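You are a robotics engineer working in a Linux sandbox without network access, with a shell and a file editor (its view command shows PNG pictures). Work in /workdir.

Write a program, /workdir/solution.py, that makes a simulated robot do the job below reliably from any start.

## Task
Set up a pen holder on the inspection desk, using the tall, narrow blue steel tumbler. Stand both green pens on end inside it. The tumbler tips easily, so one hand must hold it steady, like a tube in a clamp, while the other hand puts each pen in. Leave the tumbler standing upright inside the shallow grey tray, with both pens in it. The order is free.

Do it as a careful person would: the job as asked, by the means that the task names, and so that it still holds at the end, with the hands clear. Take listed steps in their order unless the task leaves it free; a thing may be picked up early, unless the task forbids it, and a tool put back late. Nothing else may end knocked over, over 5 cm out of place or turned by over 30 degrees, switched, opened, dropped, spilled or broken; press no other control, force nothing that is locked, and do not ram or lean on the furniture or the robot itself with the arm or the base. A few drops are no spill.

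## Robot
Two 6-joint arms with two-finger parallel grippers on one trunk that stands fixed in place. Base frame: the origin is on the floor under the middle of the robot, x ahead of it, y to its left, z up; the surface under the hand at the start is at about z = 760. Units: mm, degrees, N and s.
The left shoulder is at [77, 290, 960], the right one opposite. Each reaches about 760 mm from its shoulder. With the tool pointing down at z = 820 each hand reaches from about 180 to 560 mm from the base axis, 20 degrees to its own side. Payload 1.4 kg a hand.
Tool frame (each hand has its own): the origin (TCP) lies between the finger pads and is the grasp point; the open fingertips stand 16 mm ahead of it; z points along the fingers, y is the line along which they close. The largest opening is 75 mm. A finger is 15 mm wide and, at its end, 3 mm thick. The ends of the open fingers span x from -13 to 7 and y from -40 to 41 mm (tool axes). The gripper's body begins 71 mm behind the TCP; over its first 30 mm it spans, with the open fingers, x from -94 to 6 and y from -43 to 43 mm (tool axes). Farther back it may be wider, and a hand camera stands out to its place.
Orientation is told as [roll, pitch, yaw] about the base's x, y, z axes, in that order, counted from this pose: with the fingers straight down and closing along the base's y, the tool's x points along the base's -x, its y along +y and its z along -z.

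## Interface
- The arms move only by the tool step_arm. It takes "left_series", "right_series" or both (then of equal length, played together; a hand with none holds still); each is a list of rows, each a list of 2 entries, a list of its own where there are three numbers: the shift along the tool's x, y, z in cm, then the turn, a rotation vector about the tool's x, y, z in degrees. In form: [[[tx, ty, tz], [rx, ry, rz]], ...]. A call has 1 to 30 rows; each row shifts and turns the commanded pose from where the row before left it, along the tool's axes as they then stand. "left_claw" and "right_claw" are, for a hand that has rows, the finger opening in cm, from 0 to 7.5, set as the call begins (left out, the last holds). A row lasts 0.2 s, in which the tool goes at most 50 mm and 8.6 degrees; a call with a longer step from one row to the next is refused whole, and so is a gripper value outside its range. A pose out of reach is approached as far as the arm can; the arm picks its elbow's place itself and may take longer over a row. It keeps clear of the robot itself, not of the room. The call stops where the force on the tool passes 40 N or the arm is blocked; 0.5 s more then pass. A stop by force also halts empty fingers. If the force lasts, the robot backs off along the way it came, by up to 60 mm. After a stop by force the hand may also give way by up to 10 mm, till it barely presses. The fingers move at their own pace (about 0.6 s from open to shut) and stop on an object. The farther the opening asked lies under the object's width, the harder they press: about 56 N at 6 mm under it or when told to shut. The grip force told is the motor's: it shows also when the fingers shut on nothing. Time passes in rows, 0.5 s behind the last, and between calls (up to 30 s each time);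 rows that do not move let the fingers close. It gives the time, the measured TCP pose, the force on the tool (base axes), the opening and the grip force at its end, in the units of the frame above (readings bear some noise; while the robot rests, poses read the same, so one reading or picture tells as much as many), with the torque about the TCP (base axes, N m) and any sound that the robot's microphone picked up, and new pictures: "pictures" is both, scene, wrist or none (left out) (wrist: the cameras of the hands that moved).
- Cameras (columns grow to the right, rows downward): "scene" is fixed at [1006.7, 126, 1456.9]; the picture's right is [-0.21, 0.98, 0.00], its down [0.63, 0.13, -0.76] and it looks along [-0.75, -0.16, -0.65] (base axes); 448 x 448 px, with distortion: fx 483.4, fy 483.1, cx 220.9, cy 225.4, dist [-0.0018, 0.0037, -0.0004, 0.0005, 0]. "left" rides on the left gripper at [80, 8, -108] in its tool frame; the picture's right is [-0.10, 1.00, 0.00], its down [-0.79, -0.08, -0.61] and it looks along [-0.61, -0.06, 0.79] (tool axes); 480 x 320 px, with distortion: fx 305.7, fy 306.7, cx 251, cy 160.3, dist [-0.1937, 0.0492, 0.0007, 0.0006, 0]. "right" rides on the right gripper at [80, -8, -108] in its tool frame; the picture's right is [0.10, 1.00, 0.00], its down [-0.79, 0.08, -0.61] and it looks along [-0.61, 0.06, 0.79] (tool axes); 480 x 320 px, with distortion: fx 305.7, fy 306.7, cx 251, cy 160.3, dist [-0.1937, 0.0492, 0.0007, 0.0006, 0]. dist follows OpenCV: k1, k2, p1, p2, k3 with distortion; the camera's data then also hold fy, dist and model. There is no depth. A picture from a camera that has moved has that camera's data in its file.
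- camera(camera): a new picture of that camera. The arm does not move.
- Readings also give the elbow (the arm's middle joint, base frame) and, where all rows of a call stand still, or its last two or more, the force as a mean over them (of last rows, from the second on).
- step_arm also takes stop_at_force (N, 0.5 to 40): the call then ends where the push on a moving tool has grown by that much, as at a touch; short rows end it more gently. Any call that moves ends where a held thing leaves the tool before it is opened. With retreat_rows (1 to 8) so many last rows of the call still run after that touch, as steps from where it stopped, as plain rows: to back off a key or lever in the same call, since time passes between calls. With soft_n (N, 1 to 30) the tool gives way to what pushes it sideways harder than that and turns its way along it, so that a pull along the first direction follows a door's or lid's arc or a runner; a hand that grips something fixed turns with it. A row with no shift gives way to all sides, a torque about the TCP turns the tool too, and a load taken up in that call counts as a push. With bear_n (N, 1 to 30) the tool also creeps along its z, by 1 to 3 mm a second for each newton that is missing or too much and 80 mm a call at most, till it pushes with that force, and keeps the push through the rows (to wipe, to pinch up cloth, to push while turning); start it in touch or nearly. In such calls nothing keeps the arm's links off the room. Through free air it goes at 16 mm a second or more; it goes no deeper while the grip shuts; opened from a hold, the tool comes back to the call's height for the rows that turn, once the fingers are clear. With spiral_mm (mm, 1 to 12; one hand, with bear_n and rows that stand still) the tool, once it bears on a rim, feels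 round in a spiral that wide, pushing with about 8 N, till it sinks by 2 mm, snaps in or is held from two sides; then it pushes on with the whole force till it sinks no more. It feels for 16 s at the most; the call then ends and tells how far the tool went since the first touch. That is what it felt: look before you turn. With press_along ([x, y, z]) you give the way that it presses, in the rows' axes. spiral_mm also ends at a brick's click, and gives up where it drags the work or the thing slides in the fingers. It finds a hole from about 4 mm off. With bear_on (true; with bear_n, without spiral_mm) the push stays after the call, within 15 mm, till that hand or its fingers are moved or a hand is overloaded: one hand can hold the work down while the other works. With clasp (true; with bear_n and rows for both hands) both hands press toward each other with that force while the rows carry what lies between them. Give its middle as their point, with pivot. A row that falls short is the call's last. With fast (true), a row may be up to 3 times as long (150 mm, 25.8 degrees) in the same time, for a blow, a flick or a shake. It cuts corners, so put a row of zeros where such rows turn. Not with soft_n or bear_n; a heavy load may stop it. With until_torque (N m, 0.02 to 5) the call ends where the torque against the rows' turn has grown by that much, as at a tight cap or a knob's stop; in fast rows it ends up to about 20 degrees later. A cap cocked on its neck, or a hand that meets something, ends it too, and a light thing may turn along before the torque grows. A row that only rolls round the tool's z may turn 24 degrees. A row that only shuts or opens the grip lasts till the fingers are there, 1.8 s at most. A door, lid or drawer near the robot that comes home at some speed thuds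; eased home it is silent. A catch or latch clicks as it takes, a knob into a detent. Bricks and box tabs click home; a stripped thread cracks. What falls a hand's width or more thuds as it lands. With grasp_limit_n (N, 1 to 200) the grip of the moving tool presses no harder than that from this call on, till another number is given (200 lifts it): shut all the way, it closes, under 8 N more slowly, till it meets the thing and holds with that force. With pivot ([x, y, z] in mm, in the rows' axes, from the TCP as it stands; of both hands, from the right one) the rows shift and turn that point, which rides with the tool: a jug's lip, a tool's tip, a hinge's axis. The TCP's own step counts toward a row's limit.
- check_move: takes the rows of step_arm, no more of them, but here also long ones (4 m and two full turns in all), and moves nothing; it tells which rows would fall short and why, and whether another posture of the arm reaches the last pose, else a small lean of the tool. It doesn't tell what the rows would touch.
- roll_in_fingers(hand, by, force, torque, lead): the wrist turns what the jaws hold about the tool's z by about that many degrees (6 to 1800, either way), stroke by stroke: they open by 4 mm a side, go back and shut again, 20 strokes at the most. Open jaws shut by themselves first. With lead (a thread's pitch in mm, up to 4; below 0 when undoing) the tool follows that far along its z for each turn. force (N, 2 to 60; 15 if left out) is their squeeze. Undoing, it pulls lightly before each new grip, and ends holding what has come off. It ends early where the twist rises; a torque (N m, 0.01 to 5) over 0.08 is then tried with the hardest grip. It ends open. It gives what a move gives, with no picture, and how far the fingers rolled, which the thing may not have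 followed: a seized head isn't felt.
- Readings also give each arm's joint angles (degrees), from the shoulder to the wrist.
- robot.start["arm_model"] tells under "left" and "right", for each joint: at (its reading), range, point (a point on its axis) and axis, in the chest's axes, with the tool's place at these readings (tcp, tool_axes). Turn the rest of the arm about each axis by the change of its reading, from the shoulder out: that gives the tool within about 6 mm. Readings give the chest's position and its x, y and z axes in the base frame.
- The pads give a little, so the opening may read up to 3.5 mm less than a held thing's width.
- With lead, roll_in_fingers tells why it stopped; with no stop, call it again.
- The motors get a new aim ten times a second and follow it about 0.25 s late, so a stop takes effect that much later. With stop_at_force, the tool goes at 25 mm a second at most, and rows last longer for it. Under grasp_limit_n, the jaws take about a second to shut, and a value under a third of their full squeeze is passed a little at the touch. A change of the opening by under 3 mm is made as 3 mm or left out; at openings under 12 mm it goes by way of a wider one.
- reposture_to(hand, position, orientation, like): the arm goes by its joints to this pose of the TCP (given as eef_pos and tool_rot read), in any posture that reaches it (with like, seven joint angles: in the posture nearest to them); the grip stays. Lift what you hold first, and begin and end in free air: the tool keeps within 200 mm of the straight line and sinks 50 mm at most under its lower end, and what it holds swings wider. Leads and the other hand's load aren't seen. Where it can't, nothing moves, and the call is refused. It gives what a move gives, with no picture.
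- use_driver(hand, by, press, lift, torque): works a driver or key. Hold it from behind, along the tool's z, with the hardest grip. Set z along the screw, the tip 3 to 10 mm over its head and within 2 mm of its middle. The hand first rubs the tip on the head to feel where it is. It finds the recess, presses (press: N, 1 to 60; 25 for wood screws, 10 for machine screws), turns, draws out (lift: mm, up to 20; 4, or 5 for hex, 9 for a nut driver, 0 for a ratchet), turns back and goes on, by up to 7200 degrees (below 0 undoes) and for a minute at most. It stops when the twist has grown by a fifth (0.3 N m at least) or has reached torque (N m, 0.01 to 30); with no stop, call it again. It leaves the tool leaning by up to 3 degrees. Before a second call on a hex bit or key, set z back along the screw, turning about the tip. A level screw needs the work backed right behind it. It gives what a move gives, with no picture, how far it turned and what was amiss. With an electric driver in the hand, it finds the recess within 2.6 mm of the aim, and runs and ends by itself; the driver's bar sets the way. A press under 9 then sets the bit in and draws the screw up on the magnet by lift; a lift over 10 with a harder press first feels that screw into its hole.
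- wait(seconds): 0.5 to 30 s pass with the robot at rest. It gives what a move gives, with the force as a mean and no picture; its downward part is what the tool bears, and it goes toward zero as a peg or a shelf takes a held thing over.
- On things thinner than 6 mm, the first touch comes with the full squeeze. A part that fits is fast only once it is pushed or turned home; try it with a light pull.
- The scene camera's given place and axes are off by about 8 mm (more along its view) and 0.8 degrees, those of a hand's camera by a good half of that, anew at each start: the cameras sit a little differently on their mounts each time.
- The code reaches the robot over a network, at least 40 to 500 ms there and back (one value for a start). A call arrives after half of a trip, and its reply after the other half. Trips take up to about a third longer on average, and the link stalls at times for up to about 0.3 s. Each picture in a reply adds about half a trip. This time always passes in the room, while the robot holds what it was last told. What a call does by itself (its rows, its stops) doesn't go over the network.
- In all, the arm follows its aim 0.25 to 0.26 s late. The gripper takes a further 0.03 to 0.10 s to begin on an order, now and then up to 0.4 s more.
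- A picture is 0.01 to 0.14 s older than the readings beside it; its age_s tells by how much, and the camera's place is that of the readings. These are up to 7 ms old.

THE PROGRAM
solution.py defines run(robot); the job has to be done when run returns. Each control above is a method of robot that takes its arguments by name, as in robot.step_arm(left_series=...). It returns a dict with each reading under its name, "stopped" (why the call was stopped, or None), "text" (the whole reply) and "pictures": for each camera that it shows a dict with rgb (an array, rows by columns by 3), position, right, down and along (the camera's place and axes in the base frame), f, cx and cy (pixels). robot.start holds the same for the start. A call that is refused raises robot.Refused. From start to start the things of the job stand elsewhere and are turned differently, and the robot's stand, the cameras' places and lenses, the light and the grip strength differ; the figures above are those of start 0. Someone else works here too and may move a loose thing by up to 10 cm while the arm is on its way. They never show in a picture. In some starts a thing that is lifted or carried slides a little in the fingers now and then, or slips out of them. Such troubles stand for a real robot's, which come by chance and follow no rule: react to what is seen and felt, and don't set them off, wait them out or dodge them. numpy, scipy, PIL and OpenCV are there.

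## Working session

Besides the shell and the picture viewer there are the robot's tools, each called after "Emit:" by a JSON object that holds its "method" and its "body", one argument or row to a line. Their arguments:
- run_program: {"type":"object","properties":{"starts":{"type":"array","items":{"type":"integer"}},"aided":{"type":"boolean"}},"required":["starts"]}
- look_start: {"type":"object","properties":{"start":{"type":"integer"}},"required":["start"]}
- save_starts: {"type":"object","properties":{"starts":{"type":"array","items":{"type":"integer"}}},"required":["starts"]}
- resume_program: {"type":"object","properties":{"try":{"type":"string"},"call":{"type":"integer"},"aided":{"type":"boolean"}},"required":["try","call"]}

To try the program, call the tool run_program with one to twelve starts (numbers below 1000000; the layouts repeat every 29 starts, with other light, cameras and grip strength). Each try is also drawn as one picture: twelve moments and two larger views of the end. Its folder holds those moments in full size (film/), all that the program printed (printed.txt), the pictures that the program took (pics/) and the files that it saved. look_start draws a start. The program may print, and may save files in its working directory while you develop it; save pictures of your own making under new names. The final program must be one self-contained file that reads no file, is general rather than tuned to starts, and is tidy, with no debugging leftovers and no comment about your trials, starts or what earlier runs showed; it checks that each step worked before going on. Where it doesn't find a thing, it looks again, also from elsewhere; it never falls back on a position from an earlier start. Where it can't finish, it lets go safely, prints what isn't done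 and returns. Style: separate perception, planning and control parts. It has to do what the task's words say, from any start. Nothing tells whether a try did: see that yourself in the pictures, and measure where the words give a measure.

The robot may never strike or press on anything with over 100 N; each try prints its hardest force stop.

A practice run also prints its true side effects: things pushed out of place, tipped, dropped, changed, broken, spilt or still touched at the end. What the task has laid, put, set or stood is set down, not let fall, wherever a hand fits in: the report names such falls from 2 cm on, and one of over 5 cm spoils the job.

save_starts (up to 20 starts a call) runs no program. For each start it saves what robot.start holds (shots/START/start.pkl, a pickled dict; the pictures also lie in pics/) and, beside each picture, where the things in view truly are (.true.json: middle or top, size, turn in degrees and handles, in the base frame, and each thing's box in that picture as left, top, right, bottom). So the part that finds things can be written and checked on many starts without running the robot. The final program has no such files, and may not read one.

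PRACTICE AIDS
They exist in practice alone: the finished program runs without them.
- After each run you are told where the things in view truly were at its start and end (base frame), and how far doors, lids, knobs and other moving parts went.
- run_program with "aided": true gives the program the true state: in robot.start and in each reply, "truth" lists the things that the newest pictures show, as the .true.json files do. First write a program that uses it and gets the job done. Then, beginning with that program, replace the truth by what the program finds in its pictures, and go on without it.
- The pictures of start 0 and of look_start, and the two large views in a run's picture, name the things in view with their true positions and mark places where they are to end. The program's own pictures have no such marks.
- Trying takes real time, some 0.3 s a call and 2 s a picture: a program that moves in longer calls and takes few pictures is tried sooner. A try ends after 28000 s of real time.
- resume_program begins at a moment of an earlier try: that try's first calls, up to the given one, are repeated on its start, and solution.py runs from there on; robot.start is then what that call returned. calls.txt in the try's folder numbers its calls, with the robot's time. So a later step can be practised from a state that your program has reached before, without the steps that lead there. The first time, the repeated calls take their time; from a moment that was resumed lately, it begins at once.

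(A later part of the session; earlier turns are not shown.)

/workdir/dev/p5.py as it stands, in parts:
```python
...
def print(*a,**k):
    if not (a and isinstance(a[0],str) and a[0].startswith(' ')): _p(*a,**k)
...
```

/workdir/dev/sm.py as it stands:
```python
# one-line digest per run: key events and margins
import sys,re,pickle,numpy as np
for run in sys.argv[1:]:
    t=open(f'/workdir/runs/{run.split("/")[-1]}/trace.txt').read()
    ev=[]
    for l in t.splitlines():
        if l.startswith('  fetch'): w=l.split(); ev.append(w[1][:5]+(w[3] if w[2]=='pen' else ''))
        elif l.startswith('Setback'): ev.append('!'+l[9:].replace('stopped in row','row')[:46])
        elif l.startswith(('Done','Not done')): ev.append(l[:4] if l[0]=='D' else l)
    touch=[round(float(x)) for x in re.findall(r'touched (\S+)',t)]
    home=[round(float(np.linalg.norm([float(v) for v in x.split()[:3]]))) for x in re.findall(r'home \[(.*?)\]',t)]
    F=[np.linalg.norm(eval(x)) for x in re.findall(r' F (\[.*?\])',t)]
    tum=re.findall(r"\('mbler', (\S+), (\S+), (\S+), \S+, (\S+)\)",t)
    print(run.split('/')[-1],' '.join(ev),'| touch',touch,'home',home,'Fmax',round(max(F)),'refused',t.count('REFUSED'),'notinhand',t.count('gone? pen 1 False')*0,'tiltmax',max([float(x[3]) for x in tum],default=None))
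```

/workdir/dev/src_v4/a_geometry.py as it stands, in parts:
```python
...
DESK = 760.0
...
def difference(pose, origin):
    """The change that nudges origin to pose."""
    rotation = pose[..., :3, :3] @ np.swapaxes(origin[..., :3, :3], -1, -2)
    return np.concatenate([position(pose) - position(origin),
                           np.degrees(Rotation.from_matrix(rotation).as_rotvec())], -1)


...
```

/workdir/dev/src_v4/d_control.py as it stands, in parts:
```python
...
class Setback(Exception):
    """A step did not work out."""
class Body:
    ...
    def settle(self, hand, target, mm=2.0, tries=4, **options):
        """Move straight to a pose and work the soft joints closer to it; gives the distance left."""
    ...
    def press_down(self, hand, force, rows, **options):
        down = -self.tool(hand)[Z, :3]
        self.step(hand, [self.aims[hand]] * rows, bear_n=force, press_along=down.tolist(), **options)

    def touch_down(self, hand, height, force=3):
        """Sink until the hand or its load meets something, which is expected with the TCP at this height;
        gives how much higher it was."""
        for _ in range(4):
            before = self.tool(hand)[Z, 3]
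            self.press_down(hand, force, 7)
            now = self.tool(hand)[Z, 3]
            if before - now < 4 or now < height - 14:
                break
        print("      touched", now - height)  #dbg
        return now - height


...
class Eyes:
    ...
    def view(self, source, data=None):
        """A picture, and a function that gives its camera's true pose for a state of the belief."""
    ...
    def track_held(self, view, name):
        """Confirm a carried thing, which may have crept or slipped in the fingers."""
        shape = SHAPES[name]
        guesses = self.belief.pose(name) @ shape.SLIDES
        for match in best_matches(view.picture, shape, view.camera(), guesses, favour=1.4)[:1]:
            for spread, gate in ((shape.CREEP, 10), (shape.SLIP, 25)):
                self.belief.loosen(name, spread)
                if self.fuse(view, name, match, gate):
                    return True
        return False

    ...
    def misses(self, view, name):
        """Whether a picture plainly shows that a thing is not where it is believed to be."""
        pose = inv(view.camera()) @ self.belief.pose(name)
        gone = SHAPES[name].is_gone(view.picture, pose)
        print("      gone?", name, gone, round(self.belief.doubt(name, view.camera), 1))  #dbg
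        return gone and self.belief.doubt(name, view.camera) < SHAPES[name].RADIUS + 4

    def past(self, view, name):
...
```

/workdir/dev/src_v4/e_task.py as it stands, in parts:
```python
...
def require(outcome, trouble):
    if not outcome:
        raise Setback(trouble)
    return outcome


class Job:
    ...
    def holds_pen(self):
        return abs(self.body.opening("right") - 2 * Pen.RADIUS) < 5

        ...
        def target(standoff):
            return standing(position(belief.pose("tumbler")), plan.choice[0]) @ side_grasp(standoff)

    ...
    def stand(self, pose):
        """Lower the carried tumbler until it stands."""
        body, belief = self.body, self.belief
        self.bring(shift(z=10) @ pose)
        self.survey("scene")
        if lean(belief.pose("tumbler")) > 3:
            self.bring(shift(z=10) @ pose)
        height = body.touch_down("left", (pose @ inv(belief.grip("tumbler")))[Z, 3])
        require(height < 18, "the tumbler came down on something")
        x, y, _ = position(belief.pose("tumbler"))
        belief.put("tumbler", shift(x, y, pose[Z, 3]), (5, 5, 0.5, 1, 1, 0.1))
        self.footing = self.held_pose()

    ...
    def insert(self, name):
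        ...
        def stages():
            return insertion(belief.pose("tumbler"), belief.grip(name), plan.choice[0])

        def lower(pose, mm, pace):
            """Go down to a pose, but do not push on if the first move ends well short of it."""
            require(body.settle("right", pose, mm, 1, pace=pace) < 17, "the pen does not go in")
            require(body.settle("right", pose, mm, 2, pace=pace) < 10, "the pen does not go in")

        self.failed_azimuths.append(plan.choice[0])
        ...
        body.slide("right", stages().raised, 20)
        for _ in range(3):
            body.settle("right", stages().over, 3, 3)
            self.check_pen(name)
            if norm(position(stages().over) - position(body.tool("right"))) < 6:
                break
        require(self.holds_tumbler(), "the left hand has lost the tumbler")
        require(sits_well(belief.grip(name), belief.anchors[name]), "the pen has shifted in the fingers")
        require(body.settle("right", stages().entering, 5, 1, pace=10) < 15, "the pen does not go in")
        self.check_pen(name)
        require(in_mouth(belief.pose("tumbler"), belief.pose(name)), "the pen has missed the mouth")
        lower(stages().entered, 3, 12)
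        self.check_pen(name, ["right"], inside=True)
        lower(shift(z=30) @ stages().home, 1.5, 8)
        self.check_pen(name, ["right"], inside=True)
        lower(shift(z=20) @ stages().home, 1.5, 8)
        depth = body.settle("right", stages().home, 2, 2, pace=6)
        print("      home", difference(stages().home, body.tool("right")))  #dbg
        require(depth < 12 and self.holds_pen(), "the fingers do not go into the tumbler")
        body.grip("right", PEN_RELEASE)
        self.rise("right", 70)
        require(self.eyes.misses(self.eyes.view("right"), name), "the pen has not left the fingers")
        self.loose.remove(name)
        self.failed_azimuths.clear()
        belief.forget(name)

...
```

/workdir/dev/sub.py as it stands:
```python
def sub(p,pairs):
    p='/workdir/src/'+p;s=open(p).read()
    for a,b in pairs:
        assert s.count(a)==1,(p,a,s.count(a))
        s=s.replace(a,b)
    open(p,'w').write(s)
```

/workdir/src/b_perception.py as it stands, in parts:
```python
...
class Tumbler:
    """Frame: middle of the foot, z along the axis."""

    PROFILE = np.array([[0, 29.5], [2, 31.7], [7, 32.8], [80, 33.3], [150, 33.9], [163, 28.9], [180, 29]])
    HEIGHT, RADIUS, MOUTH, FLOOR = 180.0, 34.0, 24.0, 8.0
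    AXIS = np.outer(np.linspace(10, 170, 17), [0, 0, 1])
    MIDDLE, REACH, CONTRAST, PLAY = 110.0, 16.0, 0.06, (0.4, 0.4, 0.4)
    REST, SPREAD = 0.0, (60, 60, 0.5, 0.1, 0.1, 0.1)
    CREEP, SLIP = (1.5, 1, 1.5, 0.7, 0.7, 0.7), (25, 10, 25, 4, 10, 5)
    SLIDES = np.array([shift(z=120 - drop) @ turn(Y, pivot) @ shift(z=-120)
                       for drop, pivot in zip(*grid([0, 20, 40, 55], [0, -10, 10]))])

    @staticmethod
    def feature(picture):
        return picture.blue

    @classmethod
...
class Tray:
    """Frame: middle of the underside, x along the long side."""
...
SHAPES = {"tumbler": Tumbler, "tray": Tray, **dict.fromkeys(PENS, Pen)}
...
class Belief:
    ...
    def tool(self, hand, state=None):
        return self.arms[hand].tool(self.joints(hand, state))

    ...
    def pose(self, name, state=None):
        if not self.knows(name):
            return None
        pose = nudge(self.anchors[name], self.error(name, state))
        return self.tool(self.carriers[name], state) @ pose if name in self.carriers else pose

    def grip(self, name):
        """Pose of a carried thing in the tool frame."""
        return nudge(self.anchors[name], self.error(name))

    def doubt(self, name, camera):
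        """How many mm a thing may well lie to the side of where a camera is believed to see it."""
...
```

```bash
cd /workdir && cat dev/gr.py | head -30; python3 dev/gr.py 2>&1 | tail -32 | cut -c1-250
```

```text
# all pen grasps: width, force, pen roll before, what followed
import glob,re
for f in sorted(glob.glob('/workdir/runs/0*/trace.txt')):
    L=[l for l in open(f).read().splitlines() if l.startswith(('    #','Setback','  fetch'))]
    kind=''
    for i,l in enumerate(L):
        if l.startswith('  fetch'): kind=l.split()[1]
        if "'grasp_limit_n': 22" in l or (' r n' in l and 'grasp_limit_n' in l):
            w,fo=re.search(r' w (\S+) (\S+)',l).groups()
            out='ok'
            for m in L[i+1:i+45]:
                if 'right_claw' in m: break
                g=re.search(r'#\d+ r n.* w (\S+) ',m)
                if g and float(g.group(1))<4: out='LOST@'+m.split()[0];break
            print(f.split('/')[-2][0:3]+'_'+f.split('start')[-1].split('/')[0],l.split()[0],kind[:4],w,fo,out,end=' ; ')
    print()
008_0 #28  8.9 28.8 ok ; 008_0 #52  10.2 25.9 ok ; 008_0 #92  9.0 28.8 ok ; 008_0 #135  9.4 31.0 ok ; 
009_1 #41  11.3 20.5 LOST@#42 ; 009_1 #59  11.3 19.5 ok ; 009_1 #99  11.3 20.1 ok ; 
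009_10 #34  11.4 21.8 ok ; 009_10 #74  11.4 21.9 LOST@#75 ; 009_10 #90  9.1 30.4 ok ; 
009_2 #51  8.9 31.2 ok ; 009_2 #73  11.9 21.3 ok ; 009_2 #152  8.9 30.7 ok ; 009_2 #175  9.2 25.4 ok ; 
009_21 #32  11.4 20.7 ok ; 009_21 #80  8.6 27.5 ok ; 009_21 #104  11.4 22.6 ok ; 
012_1 #30 pick 10.4 24.6 ok ; 012_1 #71 rela 9.3 19.7 ok ; 012_1 #90 pick 10.1 21.6 ok ; 
012_10 #32 pick 11.4 22.8 LOST@#34 ; 012_10 #51 pick 9.0 30.7 LOST@#52 ; 012_10 #67 pick 9.1 25.8 ok ; 012_10 #115 pick 11.4 20.7 LOST@#116 ; 012_10 #133 pick 9.0 36.9 ok ; 
012_13 #44 rela 9.1 24.1 ok ; 012_13 #64 pick 11.2 20.7 ok ; 012_13 #107 rela 9.0 31.7 ok ; 012_13 #128 pick 11.8 20.5 ok ; 
012_3 #30 rela 9.1 23.5 ok ; 012_3 #51 pick 10.3 23.8 ok ; 012_3 #87 rela 8.7 30.1 ok ; 012_3 #107 pick 11.8 18.8 ok ; 
013_16 #35 rela 8.8 27.5 ok ; 013_16 #54 pick 9.0 26.4 ok ; 013_16 #97 rela 8.6 31.4 ok ; 013_16 #119 pick 11.4 19.2 ok ; 
013_20 #32 rela 9.2 20.2 ok ; 013_20 #52 pick 11.6 21.7 ok ; 013_20 #95 rela 11.9 19.8 ok ; 013_20 #132 pick 11.3 18.3 ok ; 
013_22 #27 rela 8.8 37.6 ok ; 013_22 #53 pick 9.0 31.9 ok ; 013_22 #91 rela 8.8 30.1 ok ; 013_22 #112 pick 11.9 21.6 ok ; 
013_26 #26 pick 11.3 24.3 LOST@#27 ; 013_26 #44 rela 9.0 37.0 ok ; 013_26 #64 pick 11.9 20.0 LOST@#65 ; 013_26 #81 pick 11.7 21.2 ok ; 013_26 #132 pick 11.3 18.3 LOST@#133 ; 013_26 #150 rela 8.3 38.1 ok ; 013_26 #171 pick 11.7 21.1 LOST@#213 ; 013_26
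013_28 #33 rela 9.0 32.1 ok ; 013_28 #55 pick 11.9 19.7 ok ; 013_28 #95 rela 9.0 31.7 ok ; 013_28 #116 pick 11.5 20.5 ok ; 
013_4 #42 rela 9.1 19.8 ok ; 013_4 #61 pick 11.8 19.9 ok ; 013_4 #98 pick 11.3 23.9 ok ; 
014_10 #29 pick 11.4 22.3 ok ; 014_10 #30 pick 11.0 45.9 ok ; 014_10 #69 rela 9.1 23.0 ok ; 014_10 #70 rela 9.0 38.0 ok ; 014_10 #89 pick 10.6 23.2 ok ; 014_10 #90 pick 10.4 39.8 ok ; 
014_26 #39 rela 9.0 20.2 ok ; 014_26 #40 rela 9.0 42.0 ok ; 014_26 #61 pick 9.0 35.6 ok ; 014_26 #62 pick 9.0 41.5 ok ; 014_26 #100 rela 15.7 16.8 ok ; 014_26 #169 rela 9.0 30.3 ok ; 014_26 #170 rela 9.0 42.0 ok ; 014_26 #192 pick 11.2 23.3 ok ; 014_
014_5 #43 pick 9.4 21.7 ok ; 014_5 #44 pick 9.0 43.7 ok ; 014_5 #80 rela 9.0 32.8 ok ; 014_5 #81 rela 9.0 45.2 ok ; 014_5 #102 pick 11.7 20.9 ok ; 014_5 #103 pick 11.7 41.9 ok ; 
014_6 #39 rela 9.0 31.1 ok ; 014_6 #40 rela 9.0 41.0 ok ; 014_6 #62 pick 9.0 27.7 ok ; 014_6 #63 pick 9.0 40.3 ok ; 014_6 #89 pick 9.3 19.8 ok ; 014_6 #90 pick 9.0 41.0 ok ; 014_6 #128 rela 9.0 29.6 ok ; 014_6 #129 rela 9.0 41.2 ok ; 014_6 #153 pick 
015_0 #34 rela 8.9 33.8 ok ; 015_0 #35 rela 8.8 41.4 ok ; 015_0 #57 pick 10.9 22.8 ok ; 015_0 #58 pick 10.7 38.3 LOST@#59 ; 015_0 #77 pick 11.4 21.5 ok ; 015_0 #78 pick 11.2 36.1 LOST@#79 ; 015_0 #96 pick 11.3 21.9 ok ; 015_0 #97 pick 11.0 36.7 ok ; 
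015_11 #29 rela 9.0 34.4 ok ; 015_11 #30 rela 9.0 41.7 ok ; 015_11 #51 pick 11.3 22.5 ok ; 015_11 #52 pick 11.0 40.0 ok ; 015_11 #111 rela 9.0 35.8 ok ; 015_11 #112 rela 9.0 41.6 ok ; 015_11 #132 pick 11.3 19.0 ok ; 015_11 #133 pick 11.3 38.2 ok ; 
015_12 #31 rela 9.0 35.3 ok ; 015_12 #32 rela 9.0 38.3 ok ; 015_12 #53 pick 11.3 21.4 ok ; 015_12 #54 pick 11.3 36.5 ok ; 015_12 #114 rela 9.0 29.1 ok ; 015_12 #115 rela 8.6 41.4 ok ; 015_12 #136 pick 9.0 26.6 ok ; 015_12 #137 pick 9.0 38.1 ok ; 
015_14 #30 pick 11.4 21.8 ok ; 015_14 #31 pick 11.0 36.3 ok ; 015_14 #69 rela 9.1 25.3 ok ; 015_14 #70 rela 8.7 39.6 ok ; 015_14 #91 pick 9.1 29.0 ok ; 015_14 #92 pick 8.7 39.7 ok ; 
015_2 #58 rela 8.9 31.6 ok ; 015_2 #59 rela 8.9 46.3 ok ; 015_2 #82 pick 11.1 21.9 ok ; 015_2 #83 pick 11.1 45.1 ok ; 015_2 #126 rela 8.9 30.1 ok ; 015_2 #127 rela 8.9 46.4 ok ; 015_2 #147 pick 8.9 31.9 ok ; 015_2 #148 pick 8.9 46.2 ok ; 
015_7 #38 rela 9.0 29.2 ok ; 015_7 #39 rela 9.0 37.0 ok ; 015_7 #60 pick 11.5 21.8 ok ; 015_7 #61 pick 11.3 44.9 ok ; 015_7 #107 rela 9.0 21.2 ok ; 015_7 #108 rela 9.0 37.3 ok ; 015_7 #129 pick 11.0 21.0 ok ; 015_7 #130 pick 11.0 46.1 LOST@#131 ; 015
015_8 #28 rela 8.9 33.8 ok ; 015_8 #29 rela 8.9 39.5 ok ; 015_8 #49 pick 11.2 23.2 ok ; 015_8 #50 pick 11.2 37.3 ok ; 015_8 #98 rela 8.9 28.4 ok ; 015_8 #99 rela 8.6 40.9 ok ; 015_8 #119 pick 11.2 24.4 ok ; 015_8 #120 pick 10.9 38.2 ok ; 
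015_9 #36 rela 9.2 19.4 ok ; 015_9 #37 rela 8.9 43.5 ok ; 015_9 #58 pick 9.2 23.5 ok ; 015_9 #59 pick 9.2 45.5 ok ; 015_9 #100 rela 8.9 29.2 ok ; 015_9 #101 rela 8.9 37.1 ok ; 015_9 #120 pick 9.2 19.8 ok ; 015_9 #121 pick 8.9 44.0 ok ; 
```

```bash
cd /workdir && python3 - <<'EOF'
exec(open('/workdir/dev/sub.py').read())
sub('b_perception.py',[('''    CREEP, SLIP = (1.5, 1, 1.5, 0.7, 0.7, 0.7), (25, 10, 25, 4, 10, 5)''','''    CREEP, SLIP = (1.5, 0.4, 1.5, 0.7, 0.7, 0.7), (25, 4, 25, 4, 10, 5)''')])
sub('d_control.py',[('''    def touch_down(self, hand, height, force=3):
        """Sink until the hand or its load meets something, which is expected with the TCP at this height;
        gives how much higher it was."""
        for _ in range(4):
            before = self.tool(hand)[Z, 3]
            self.press_down(hand, force, 7)
            now = self.tool(hand)[Z, 3]
            if before - now < 4 or now < height - 14:
                break
        print("      touched", now - height)  #dbg
        return now - height
''','''    def touch_down(self, hand, height, force=3, leeway=20):
        """Sink until the hand or its load meets something, which is expected with the TCP at this height and
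        no more than leeway under it; gives how much higher it was."""
        before = self.tool(hand)[Z, 3]
        while before > height - leeway:
            self.press_down(hand, force, 7)
            now = self.tool(hand)[Z, 3]
            if before - now < 4:
                print("      touched", now - height)  #dbg
                return now - height
            before = now
        raise Setback(f"the {hand} hand came down on nothing")

    def lower(self, hand, target, mm, pace):
        """Settle on a pose further down, but do not push on against what holds the hand up; whether it got there."""
        for _ in range(3):
            left = self.settle(hand, target, mm, 1, pace=pace)
            if self.tool(hand)[Z, 3] > target[Z, 3] + 12 and self.reading[hand + "_wrist_force"][Z] > 4:
                return False
            if left < mm:
                break
        return left < mm + 10
'''),
('''((shape.CREEP, 10), (shape.SLIP, 25))''','''((shape.CREEP, 13), (shape.SLIP, 25))'''),
('''        return gone and self.belief.doubt(name, view.camera) < SHAPES[name].RADIUS + 4
''','''        return gone and (name in self.belief.carriers or self.belief.doubt(name, view.camera) < SHAPES[name].RADIUS + 4)
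''')])
sub('e_task.py',[('''        height = body.touch_down("left", (pose @ inv(belief.grip("tumbler")))[Z, 3])
        require(height < 18, "the tumbler came down on something")
''','''        height = body.touch_down("left", (pose @ inv(belief.grip("tumbler")))[Z, 3], leeway=55)
        require(pose[Z, 3] + height < DESK + Tray.HEIGHT - 13, "the tumbler came down on something")
'''),
('''        def lower(pose, mm, pace):
            """Go down to a pose, but do not push on if the first move ends well short of it."""
            require(body.settle("right", pose, mm, 1, pace=pace) < 17, "the pen does not go in")
            require(body.settle("right", pose, mm, 2, pace=pace) < 10, "the pen does not go in")
''','''        def lower(pose, mm, pace):
            require(body.lower("right", pose, mm, pace), "the pen does not go in")
'''),
('''        require(body.settle("right", stages().entering, 5, 1, pace=10) < 15, "the pen does not go in")
''','''        lower(stages().entering, 12, 10)
'''),
('''        depth = body.settle("right", stages().home, 2, 2, pace=6)
        print("      home", difference(stages().home, body.tool("right")))  #dbg
        require(depth < 12 and self.holds_pen(), "the fingers do not go into the tumbler")
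''','''        lower(stages().home, 2, 6)
        print("      home", difference(stages().home, body.tool("right")))  #dbg
        require(self.holds_pen(), "the pen has slipped from the fingers")
''')])
EOF
python3 build.py dev; python3 - <<'EOF'
import re,glob
# how many settle moves did the home stage use and what was left?
for f in sorted(glob.glob('/workdir/runs/015_*/trace.txt')):
    T=open(f).read().split('\n')
    for k,l in enumerate(T):
        if l.startswith('      home'): print(f.split('/')[-2],[x.strip()[7:24] for x in T[k-6:k] if 'settle' in x])
EOF
```

```text
1965 lines
015_start0 ['[-0.9 -0.  -5.3 -', '[ 0.2  0.9 -0.2  ', '[  0.2   0.9 -20.', '[0.  0.8 0.  0.  ']
015_start0 ['[ 1.4  1.2  1.8  ', '[  1.4   1.2 -18.', '[-1.5 -1.7 -5.1 -', '[ 0.2  0.7  2.1 -']
015_start11 ['[-1.  -0.5  3.   ', '[-0.1  0.5  4.9  ', '[ -0.1   0.5 -15.', '[-0.3 -0.1  1.1 -']
015_start11 ['[ 0.4  0.2  2.7  ', '[  0.4   0.2 -17.', '[ 0.4 -0.6 -7.4 -', '[ 0.7 -2.1 -0.8 -']
015_start12 ['[ 0.2  0.1  4.5  ', '[  0.2   0.1 -15.', '[ 0.3  0.2 -5.3 -', '[ 0.4  0.  -1.2 -']
015_start12 ['[-0.1 -1.3  0.1 -', '[ -0.1  -1.3 -19.', '[ 0.4 -0.5 -3.6 -', '[ 0.4 -0.6  2.   ']
015_start14 ['[ 1.   0.6  1.6  ', '[  1.    0.6 -18.', '[-1.9 -1.5 -2.  -', '[-0.4 -0.1  1.1 -']
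015_start14 ['[ 1.7  0.8  3.   ', '[  1.7   0.8 -17.', '[-0.5 -2.5 -3.7 -', '[-0.7  0.1  0.6 -']
015_start2 ['[ 1.2  0.2 -1.3 -', '[  1.2   0.2 -21.', '[ 0.5 -0.  -3.3  ', '[ 0.5 -0.1 -1.1  ']
015_start2 ['[-1.3  0.3  3.2  ', '[-1.5 -0.  -0.9 -', '[ -1.5  -0.  -20.', '[ 1.6 -0.5 -0.9 -']
015_start7 ['[-1.4 -0.3 -0.4  ', '[ -1.4  -0.3 -20.', '[-0.5 -0.2  3.   ', '[-0.8  0.3  2.9  ']
015_start7 ['[ 0.1 -0.3  4.4  ', '[  0.1  -0.3 -15.', '[-1.1 -0.2 -4.5 -', '[-0.1  0.5 -0.5  ']
015_start8 ['[-1.1 -0.4  1.   ', '[ -1.1  -0.4 -19.', '[-1.5  0.4  2.1 -', '[-1.3  0.3  2.1 -']
015_start8 ['[-0.   0.6  1.5  ', '[ -0.    0.6 -18.', '[-0.6  0.3 -2.5  ', '[ 0.3 -0.9  1.6  ']
015_start9 ['[ 0.2  0.4  2.6  ', '[  0.2   0.4 -17.', '[-1.1 -0.4 -5.6 -', '[-0.3 -0.5 -0.  -']
015_start9 ['[ 0.9  0.8  2.7  ', '[  0.9   0.8 -17.', '[-1.7 -1.  -6.   ', '[ 0.2 -0.4  0.5 -']
```

Emit:
{"method": "run_program", "body": {
  "starts": [15,17,18,19,21,23,24,25,27],
  "aided": true
}}

```text
start 15: the program ran to its end; ended at 281 s after 186 calls; force stops 0; side effects: none; picture: runs/016_start15/film.png
truly, at the start (base frame, mm): steel tumbler middle [425.0, 3.0, 850.0], turned 96.0 degrees; pen middle [453.0, -300.0, 765.0], turned 10.0 degrees; pen middle [523.0, -49.0, 765.0], turned -75.0 degrees; sample tray top [527.0, 286.0, 768.0], turned -87.0 degrees; sample tray middle [527.0, 286.0, 780.0], turned -87.0 degrees; head route card middle [660.0, -50.0, 760.0], turned -87.0 degrees; ink pad middle [700.0, 100.0, 768.0], turned -90.0 degrees; cord route card middle [660.0, 280.0, 760.0], turned -90.0 degrees
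truly, at the end (base frame, mm): steel tumbler middle [540.0, 289.0, 858.0], turned 158.0 degrees; sample tray top [527.0, 286.0, 768.0], turned -87.0 degrees; sample tray middle [527.0, 286.0, 780.0], turned -87.0 degrees; QC PASS stamp middle [660.0, 430.0, 799.0], turned -90.0 degrees; cord route card middle [660.0, 280.0, 760.0], turned -90.0 degrees
truly, parts that move: qc desk right drawer slides from 0 (shut) to 427 (open) mm: 0 at the start, 0 to 0 on the way, 0 at the end
[186] Done: both pens stand in the tumbler, and the tumbler stands in the tray.
[186] cpu 18

start 17: the program ran to its end; ended at 423 s after 267 calls; force stops 0; side effects: none; picture: runs/016_start17/film.png
truly, at the start (base frame, mm): steel tumbler middle [497.0, -18.0, 850.0], turned 118.0 degrees; pen middle [380.0, -390.0, 765.0], turned 87.0 degrees; flask top [497.0, -18.0, 768.0], turned 118.0 degrees; pen middle [449.0, -148.0, 765.0], turned 13.0 degrees; sample tray top [447.0, 196.0, 768.0], turned 7.0 degrees; sample tray middle [447.0, 196.0, 780.0], turned 7.0 degrees; head route card middle [660.0, -150.0, 760.0], turned -87.0 degrees; ink pad middle [700.0, 0.0, 768.0], turned -90.0 degrees; qc desk right drawer middle [594.0, -248.0, 604.0], slid to 0.0 (shut 0.0, open 427.0)
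truly, at the end (base frame, mm): steel tumbler middle [456.0, 193.0, 858.0], turned 150.0 degrees; flask top [456.0, 193.0, 776.0], turned 150.0 degrees; sample tray top [447.0, 196.0, 768.0], turned 7.0 degrees; sample tray middle [447.0, 196.0, 780.0], turned 7.0 degrees; QC PASS stamp middle [660.0, 330.0, 799.0], turned -90.0 degrees
truly, parts that move: qc desk right drawer slides from 0 (shut) to 427 (open) mm: 0 at the start, 0 to 0 on the way, 0 at the end; qc desk left drawer slides from 0 (shut) to 427 (open) mm: 0 at the start, 0 to 0 on the way, 0 at the end
[63] Setback: the right hand cannot reach.
[169] Setback: the right hand cannot reach.
[267] Done: both pens stand in the tumbler, and the tumbler stands in the tray.
[267] cpu 33

start 18: the program ran to its end; ended at 355 s after 204 calls; force stops 0; side effects: none; picture: runs/016_start18/film.png
truly, at the start (base frame, mm): steel tumbler middle [496.0, -28.0, 850.0], turned 178.0 degrees; pen middle [471.0, -206.0, 765.0], turned -174.0 degrees; flask top [496.0, -28.0, 768.0], turned 178.0 degrees; pen middle [557.0, -88.0, 765.0], turned -94.0 degrees; sample tray top [484.0, 263.0, 768.0], turned 144.0 degrees; sample tray middle [484.0, 263.0, 780.0], turned 144.0 degrees; head route card middle [660.0, -50.0, 760.0], turned -87.0 degrees
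truly, at the end (base frame, mm): steel tumbler middle [490.0, 264.0, 858.0], turned -142.0 degrees; pen middle [491.0, 275.0, 844.0], turned -86.0 degrees; sample tray middle [484.0, 263.0, 780.0], turned 144.0 degrees; QC PASS stamp middle [660.0, 430.0, 799.0], turned -90.0 degrees
truly, parts that move: qc desk right drawer slides from 0 (shut) to 427 (open) mm: 0 at the start, 0 to 0 on the way, 0 at the end; qc desk left drawer slides from 0 (shut) to 427 (open) mm: 0 at the start, 0 to 0 on the way, 0 at the end
[92] Setback: the pen is not where it was.
[204] Done: both pens stand in the tumbler, and the tumbler stands in the tray.
[204] cpu 17

start 19: the program ran to its end; ended at 335 s after 202 calls; force stops 0; side effects: none; picture: runs/016_start19/film.png
truly, at the start (base frame, mm): steel tumbler middle [437.0, 68.0, 850.0], turned 89.0 degrees; pen middle [383.0, -259.0, 765.0], turned -4.0 degrees; flask top [437.0, 68.0, 768.0], turned 89.0 degrees; pen middle [393.0, -26.0, 765.0], turned -32.0 degrees; sample tray top [407.0, 255.0, 768.0], turned -144.0 degrees; sample tray middle [407.0, 255.0, 780.0], turned -144.0 degrees; cord route card middle [610.0, 280.0, 760.0], turned -90.0 degrees; ink pad middle [650.0, 100.0, 768.0], turned -90.0 degrees; QC PASS stamp middle [610.0, 430.0, 799.0], turned -90.0 degrees; head route card middle [610.0, -50.0, 760.0], turned -87.0 degrees
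truly, at the end (base frame, mm): steel tumbler middle [422.0, 261.0, 858.0], turned 129.0 degrees; flask top [422.0, 261.0, 776.0], turned 129.0 degrees; sample tray top [407.0, 255.0, 768.0], turned -144.0 degrees; sample tray middle [407.0, 255.0, 780.0], turned -144.0 degrees; QC PASS stamp middle [610.0, 430.0, 799.0], turned -90.0 degrees; cord route card middle [610.0, 280.0, 760.0], turned -90.0 degrees; grey rag middle [682.0, -375.0, 773.0], its own corners [[654.0, -283.0, 761.0], [716.0, -365.0, 762.0], [702.0, -488.0, 764.0], [593.0, -383.0, 762.0]], 38% lying open
truly, parts that move: qc desk left drawer slides from 0 (shut) to 427 (open) mm: 0 at the start, 0 to 0 on the way, 0 at the end; qc desk right drawer slides from 0 (shut) to 427 (open) mm: 0 at the start, 0 to 0 on the way, 0 at the end
[27] Setback: the pen is not where it was.
[202] Done: both pens stand in the tumbler, and the tumbler stands in the tray.
[202] cpu 27

start 21: the program ran to its end; ended at 385 s after 256 calls; force stops 0; side effects: qc sample tray was pushed out of place; picture: runs/016_start21/film.png
truly, at the start (base frame, mm): steel tumbler middle [498.0, -100.0, 850.0], turned -161.0 degrees; pen middle [601.0, -345.0, 765.0], turned 84.0 degrees; flask top [498.0, -100.0, 768.0], turned -161.0 degrees; pen middle [590.0, -89.0, 765.0], turned 79.0 degrees; sample tray top [524.0, 271.0, 768.0], turned -81.0 degrees; sample tray middle [524.0, 271.0, 780.0], turned -81.0 degrees
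truly, at the end (base frame, mm): steel tumbler middle [508.0, 387.0, 858.0], turned -6.0 degrees; flask top [508.0, 387.0, 776.0], turned -6.0 degrees; sample tray top [496.0, 381.0, 768.0], turned -64.0 degrees; sample tray middle [496.0, 381.0, 780.0], turned -64.0 degrees
truly, parts that move: qc desk right drawer slides from 0 (shut) to 427 (open) mm: 0 at the start, 0 to 0 on the way, 0 at the end; qc desk left drawer slides from 0 (shut) to 427 (open) mm: 0 at the start, 0 to 0 on the way, 0 at the end
[31] Setback: the pen has been moved.
[256] Done: both pens stand in the tumbler, and the tumbler stands in the tray.
[256] cpu 38

start 23: the program ran to its end; ended at 272 s after 188 calls; force stops 0; side effects: none; picture: runs/016_start23/film.png
truly, at the start (base frame, mm): steel tumbler middle [451.0, 54.0, 850.0], turned 5.0 degrees; pen middle [383.0, -293.0, 765.0], turned 113.0 degrees; flask top [451.0, 54.0, 768.0], turned 5.0 degrees; pen middle [478.0, -89.0, 765.0], turned -150.0 degrees; sample tray top [419.0, 384.0, 768.0], turned -84.0 degrees; sample tray middle [419.0, 384.0, 780.0], turned -84.0 degrees; cord route card middle [660.0, 280.0, 760.0], turned -90.0 degrees; ink pad middle [700.0, 100.0, 768.0], turned -90.0 degrees; QC PASS stamp middle [660.0, 430.0, 799.0], turned -90.0 degrees; head route card middle [660.0, -50.0, 760.0], turned -87.0 degrees
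truly, at the end (base frame, mm): steel tumbler middle [425.0, 389.0, 858.0], turned 65.0 degrees; pen middle [424.0, 380.0, 842.0], turned -13.0 degrees; sample tray middle [419.0, 384.0, 780.0], turned -84.0 degrees; cord route card middle [660.0, 280.0, 760.0], turned -90.0 degrees
truly, parts that move: qc desk left drawer slides from 0 (shut) to 427 (open) mm: 0 at the start, 0 to 0 on the way, 0 at the end; qc desk right drawer slides from 0 (shut) to 427 (open) mm: 0 at the start, 0 to 0 on the way, 0 at the end
[89] Setback: the pen has been moved.
[188] Done: both pens stand in the tumbler, and the tumbler stands in the tray.
[188] cpu 19

start 24: the program ran to its end; ended at 283 s after 182 calls; force stops 0; side effects: none; picture: runs/016_start24/film.png
truly, at the start (base frame, mm): steel tumbler middle [400.0, 14.0, 850.0], turned -18.0 degrees; pen middle [397.0, -275.0, 765.0], turned -36.0 degrees; pen middle [486.0, -112.0, 765.0], turned -157.0 degrees; sample tray top [522.0, 353.0, 768.0], turned 84.0 degrees; sample tray middle [522.0, 353.0, 780.0], turned 84.0 degrees; ink pad middle [700.0, 100.0, 768.0], turned -90.0 degrees; cord route card middle [660.0, 280.0, 760.0], turned -90.0 degrees; head route card middle [660.0, -50.0, 760.0], turned -87.0 degrees
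truly, at the end (base frame, mm): steel tumbler middle [529.0, 355.0, 858.0], turned 49.0 degrees; pen middle [519.0, 359.0, 845.0], turned -27.0 degrees; pen middle [534.0, 360.0, 841.0], turned -42.0 degrees; sample tray middle [522.0, 353.0, 780.0], turned 84.0 degrees; cord route card middle [660.0, 280.0, 760.0], turned -90.0 degrees
truly, parts that move: qc desk right drawer slides from 0 (shut) to 427 (open) mm: 0 at the start, 0 to 0 on the way, 0 at the end
[182] Done: both pens stand in the tumbler, and the tumbler stands in the tray.
[182] cpu 15

start 25: the program ran to its end; ended at 303 s after 183 calls; force stops 0; side effects: none; picture: runs/016_start25/film.png
truly, at the start (base frame, mm): steel tumbler middle [423.0, 24.0, 850.0], turned -136.0 degrees; pen middle [456.0, -240.0, 765.0], turned 159.0 degrees; pen middle [341.0, -108.0, 765.0], turned -44.0 degrees; sample tray top [373.0, 345.0, 768.0], turned 121.0 degrees; sample tray middle [373.0, 345.0, 780.0], turned 121.0 degrees; head route card middle [560.0, -100.0, 760.0], turned -87.0 degrees; cord route card middle [560.0, 230.0, 760.0], turned -90.0 degrees; ink pad middle [600.0, 50.0, 768.0], turned -90.0 degrees; QC PASS stamp middle [560.0, 380.0, 799.0], turned -90.0 degrees; qc desk right drawer middle [494.0, -198.0, 604.0], slid to 0.0 (shut 0.0, open 427.0); rocker switch middle [690.0, -130.0, 774.0], turned -102.0 degrees; carbon brush middle [680.0, -210.0, 767.0], turned -93.0 degrees; ball bearing middle [700.0, -80.0, 764.0], turned -111.0 degrees; ball bearing middle [710.0, -40.0, 764.0], turned -120.0 degrees
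truly, at the end (base frame, mm): steel tumbler middle [380.0, 347.0, 858.0], turned -6.0 degrees; pen middle [373.0, 343.0, 844.0], turned 17.0 degrees; pen middle [385.0, 345.0, 841.0], turned 56.0 degrees; sample tray middle [373.0, 345.0, 780.0], turned 121.0 degrees; QC PASS stamp middle [560.0, 380.0, 799.0], turned -90.0 degrees; grey rag middle [632.0, -425.0, 773.0], its own corners [[604.0, -333.0, 761.0], [666.0, -415.0, 762.0], [652.0, -538.0, 764.0], [543.0, -433.0, 762.0]], 38% lying open; cord route card middle [560.0, 230.0, 760.0], turned -90.0 degrees; head route card middle [560.0, -100.0, 760.0], turned -87.0 degrees
truly, parts that move: qc desk right drawer slides from 0 (shut) to 427 (open) mm: 0 at the start, 0 to 0 on the way, 0 at the end
[19] Setback: the pen has been moved.
[183] Done: both pens stand in the tumbler, and the tumbler stands in the tray.
[183] cpu 18

start 27: the program ran to its end; ended at 398 s after 255 calls; force stops 0; side effects: none; picture: runs/016_start27/film.png
truly, at the start (base frame, mm): steel tumbler middle [464.0, 77.0, 850.0], turned -155.0 degrees; pen middle [389.0, -398.0, 765.0], turned -102.0 degrees; flask top [464.0, 77.0, 768.0], turned -155.0 degrees; pen middle [358.0, -178.0, 765.0], turned -155.0 degrees; sample tray top [412.0, 296.0, 768.0], turned -74.0 degrees; sample tray middle [412.0, 296.0, 780.0], turned -74.0 degrees; head route card middle [610.0, -150.0, 760.0], turned -87.0 degrees; ink pad middle [650.0, 0.0, 768.0], turned -90.0 degrees; QC PASS stamp middle [610.0, 330.0, 799.0], turned -90.0 degrees; qc desk right drawer middle [544.0, -248.0, 604.0], slid to 0.0 (shut 0.0, open 427.0); carbon brush middle [730.0, -260.0, 767.0], turned -93.0 degrees; rocker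 switch middle [740.0, -180.0, 774.0], turned -102.0 degrees; ball bearing middle [750.0, -130.0, 764.0], turned -111.0 degrees
truly, at the end (base frame, mm): steel tumbler middle [417.0, 298.0, 858.0], turned -81.0 degrees; flask top [417.0, 298.0, 776.0], turned -81.0 degrees; sample tray top [412.0, 296.0, 768.0], turned -74.0 degrees; sample tray middle [412.0, 296.0, 780.0], turned -74.0 degrees; QC PASS stamp middle [610.0, 330.0, 799.0], turned -90.0 degrees; cord route card middle [610.0, 180.0, 760.0], turned -90.0 degrees
truly, parts that move: qc desk right drawer slides from 0 (shut) to 427 (open) mm: 0 at the start, 0 to 0 on the way, 0 at the end; qc desk left drawer slides from 0 (shut) to 427 (open) mm: 0 at the start, 0 to 0 on the way, 0 at the end
[126] Setback: the right hand cannot reach.
[203] Setback: the tumbler slid in the fingers and was set down.
[255] Done: both pens stand in the tumbler, and the tumbler stands in the tray.
[255] cpu 29
```

```bash
cd /workdir; python3 dev/sm.py runs/016_* | cut -c1-260; grep -n "fetch\|Setback\|adopt\|camera" runs/016_start21/trace.txt | cut -c1-200 | awk '{k=$0; sub(/.*\(. tray/,"",k); if (k!=p || $0!~/camera/) print; p=k}' | head -60
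```

```text
016_start15 relay1 pick1 relay2 pick2 Done | touch [-2, -1, -4, -5, -3, -2, 0] home [3, 2] Fmax 9 refused 5 notinhand 0 tiltmax 1.0
016_start17 relay1 pick1 !the right hand cannot reach. pick1 relay2 pick2 !the right hand cannot reach. pick2 Done | touch [3, 3, 2, 0, -4, -3, -2, 1, 1, -1, 1, -3, -2] home [1, 1] Fmax 9 refused 6 notinhand 0 tiltmax 3.0
016_start18 relay1 pick1 relay2 !the pen is not where it was. move relay2 pick2 Done | touch [1, 2, 2, -1, -2, -1, -2, -2, -2] home [1, 1] Fmax 11 refused 2 notinhand 0 tiltmax 2.0
016_start19 relay1 !the pen is not where it was. relay1 pick1 relay2 pick2 Done | touch [-4, -4, -2, -3, -2, -1, 2] home [1, 2] Fmax 11 refused 2 notinhand 0 tiltmax 2.0
016_start21 pick1 !the pen has been moved. pick1 relay2 pick2 Done | touch [-1, -3, -2, -2, 1, -20, 3] home [2, 2] Fmax 12 refused 12 notinhand 0 tiltmax 3.0
016_start23 relay2 pick2 relay1 !the pen has been moved. relay1 pick1 Done | touch [1, 1, 1, 0, 0, 1, 2] home [2, 2] Fmax 13 refused 16 notinhand 0 tiltmax 2.0
016_start24 relay2 pick2 relay1 pick1 Done | touch [-5, -4, -4, -2, -1, -3, -3] home [1, 1] Fmax 8 refused 0 notinhand 0 tiltmax 1.0
016_start25 relay2 !the pen has been moved. relay2 pick2 relay1 pick1 Done | touch [-4, -3, -3, -6, -6, -3, -4] home [2, 1] Fmax 12 refused 1 notinhand 0 tiltmax 2.0
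016_start27 relay2 pick2 relay1 pick1 !the right hand cannot reach. pick1 !the tumbler slid in the fingers and was set do Done | touch [10, 11, 7, 0, 2, 2, 5, 4, 3, -1] home [2, 2] Fmax 15 refused 8 notinhand 0 tiltmax 2.0
3:      adopt tumbler [503.2 -87.6 760. ]
5:      adopt pen 1 [ 591.  -108.3  765. ]
7:      adopt pen 2 [ 599.3 -365.4  765. ]
18:    #1 camera scene ('mbler', 498, -100, 850, -161, 0) ('pen', 601, -345, 765, 84, 0) ('pen', 590, -89, 765, 79, 0) (' tray', 524, 271, 780, -81, 0)
28:      adopt tray [519.3 274.  760. ]
33:    #5 camera scene ('mbler', 498, -100, 850, -161, 0) ('pen', 601, -345, 765, 84, 0) ('pen', 590, -89, 765, 79, 0) (' tray', 524, 271, 780, -81, 0)
44:      adopt tray [ 338.  -541.4  760. ]
51:    #9 camera left ('mbler', 498, -100, 850, -161, 0) ('pen', 601, -345, 765, 84, 0) ('pen', 590, -89, 765, 79, 0) (' tray', 524, 271, 780, -81, 0)
95:  fetch pick pen 1 -15.40617514922683 {'pen 1': (array([ 577. , -110.2,  765.6]), 78), 'pen 2': (array([ 587.8, -364.4,  765.1]), 84)}
100:    #29 camera right ('mbler', 499, -100, 850, -161, 0) ('pen', 601, -345, 765, 84, 0) ('pen', 590, -89, 765, 79, 0) (' tray', 524, 271, 780, -81, 0)
112:      adopt pen 1 [ 560.5 -162.   765. ]
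116:Setback: the pen has been moved.
119:    #34 camera scene ('mbler', 499, -101, 850, -161, 0) ('pen', 601, -345, 765, 84, 0) ('pen', 569, -144, 765, 79, 0) (' tray', 524, 271, 780, -81, 0)
133:  fetch pick pen 1 -8.836348818250197 {'pen 1': (array([ 559.8, -161.8,  765. ]), 79), 'pen 2': (array([ 592.6, -363.4,  765.1]), 84)}
138:    #38 camera right ('mbler', 499, -101, 850, -161, 0) ('pen', 601, -345, 765, 84, 0) ('pen', 569, -144, 765, 79, 0) (' tray', 524, 271, 780, -81, 0)
249:  fetch relay pen 2 -30.674563667432714 {'pen 2': (array([ 591.4, -363.4,  765.1]), 84)}
254:    #81 camera right ('mbler', 499, -101, 850, -161, 0) ('pen', 601, -345, 765, 84, 0) (' tray', 524, 271, 780, -81, 0)
305:  fetch pick pen 2 -7.141095089408086 {'pen 2': (array([ 569.2, -327.2,  765. ]), 60)}
311:    #108 camera right ('mbler', 499, -102, 850, -161, 0) ('pen', 587, -312, 764, 61, 54) (' tray', 524, 271, 780, -81, 0)
414:      adopt tray [631.3 431.3 760. ]
425:    #153 camera scene ('mbler', 494, -98, 855, -160, 3) ('pen', 487, -97, 838, -94, 98) (' tray', 524, 271, 780, -81, 0)
462:    #164 camera scene ('mbler', 558, 142, 872, -122, 0) ('pen', 553, 139, 854, -50, 101) (' tray', 524, 272, 780, -81, 0)
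471:    #167 camera scene ('mbler', 575, 201, 873, -113, 0) ('pen', 570, 197, 855, -40, 101) (' tray', 515, 324, 780, -76, 0)
480:    #170 camera scene ('mbler', 594, 264, 876, -104, 1) ('pen', 591, 259, 858, -31, 102) (' tray', 501, 370, 780, -68, 0)
487:    #172 camera scene ('mbler', 601, 282, 877, -101, 1) ('pen', 598, 276, 860, -28, 102) (' tray', 497, 380, 780, -65, 0)
498:    #176 camera scene ('mbler', 602, 286, 915, -100, 1) ('pen', 598, 281, 897, -27, 102) (' tray', 496, 381, 780, -64, 0)
543:      adopt tumbler [642.  399.1 768. ]
547:    #195 camera left ('mbler', 649, 423, 850, -81, 0) (' tray', 496, 381, 780, -64, 0)
550:      adopt tray [498.2 375.2 760. ]
552:    #196 camera scene ('mbler', 649, 423, 850, -81, 0) (' tray', 496, 381, 780, -64, 0)
670:      adopt tray [491.9 384.2 760. ]
674:    #246 camera scene ('mbler', 508, 387, 858, -6, 0) (' tray', 496, 381, 780, -64, 0)
```

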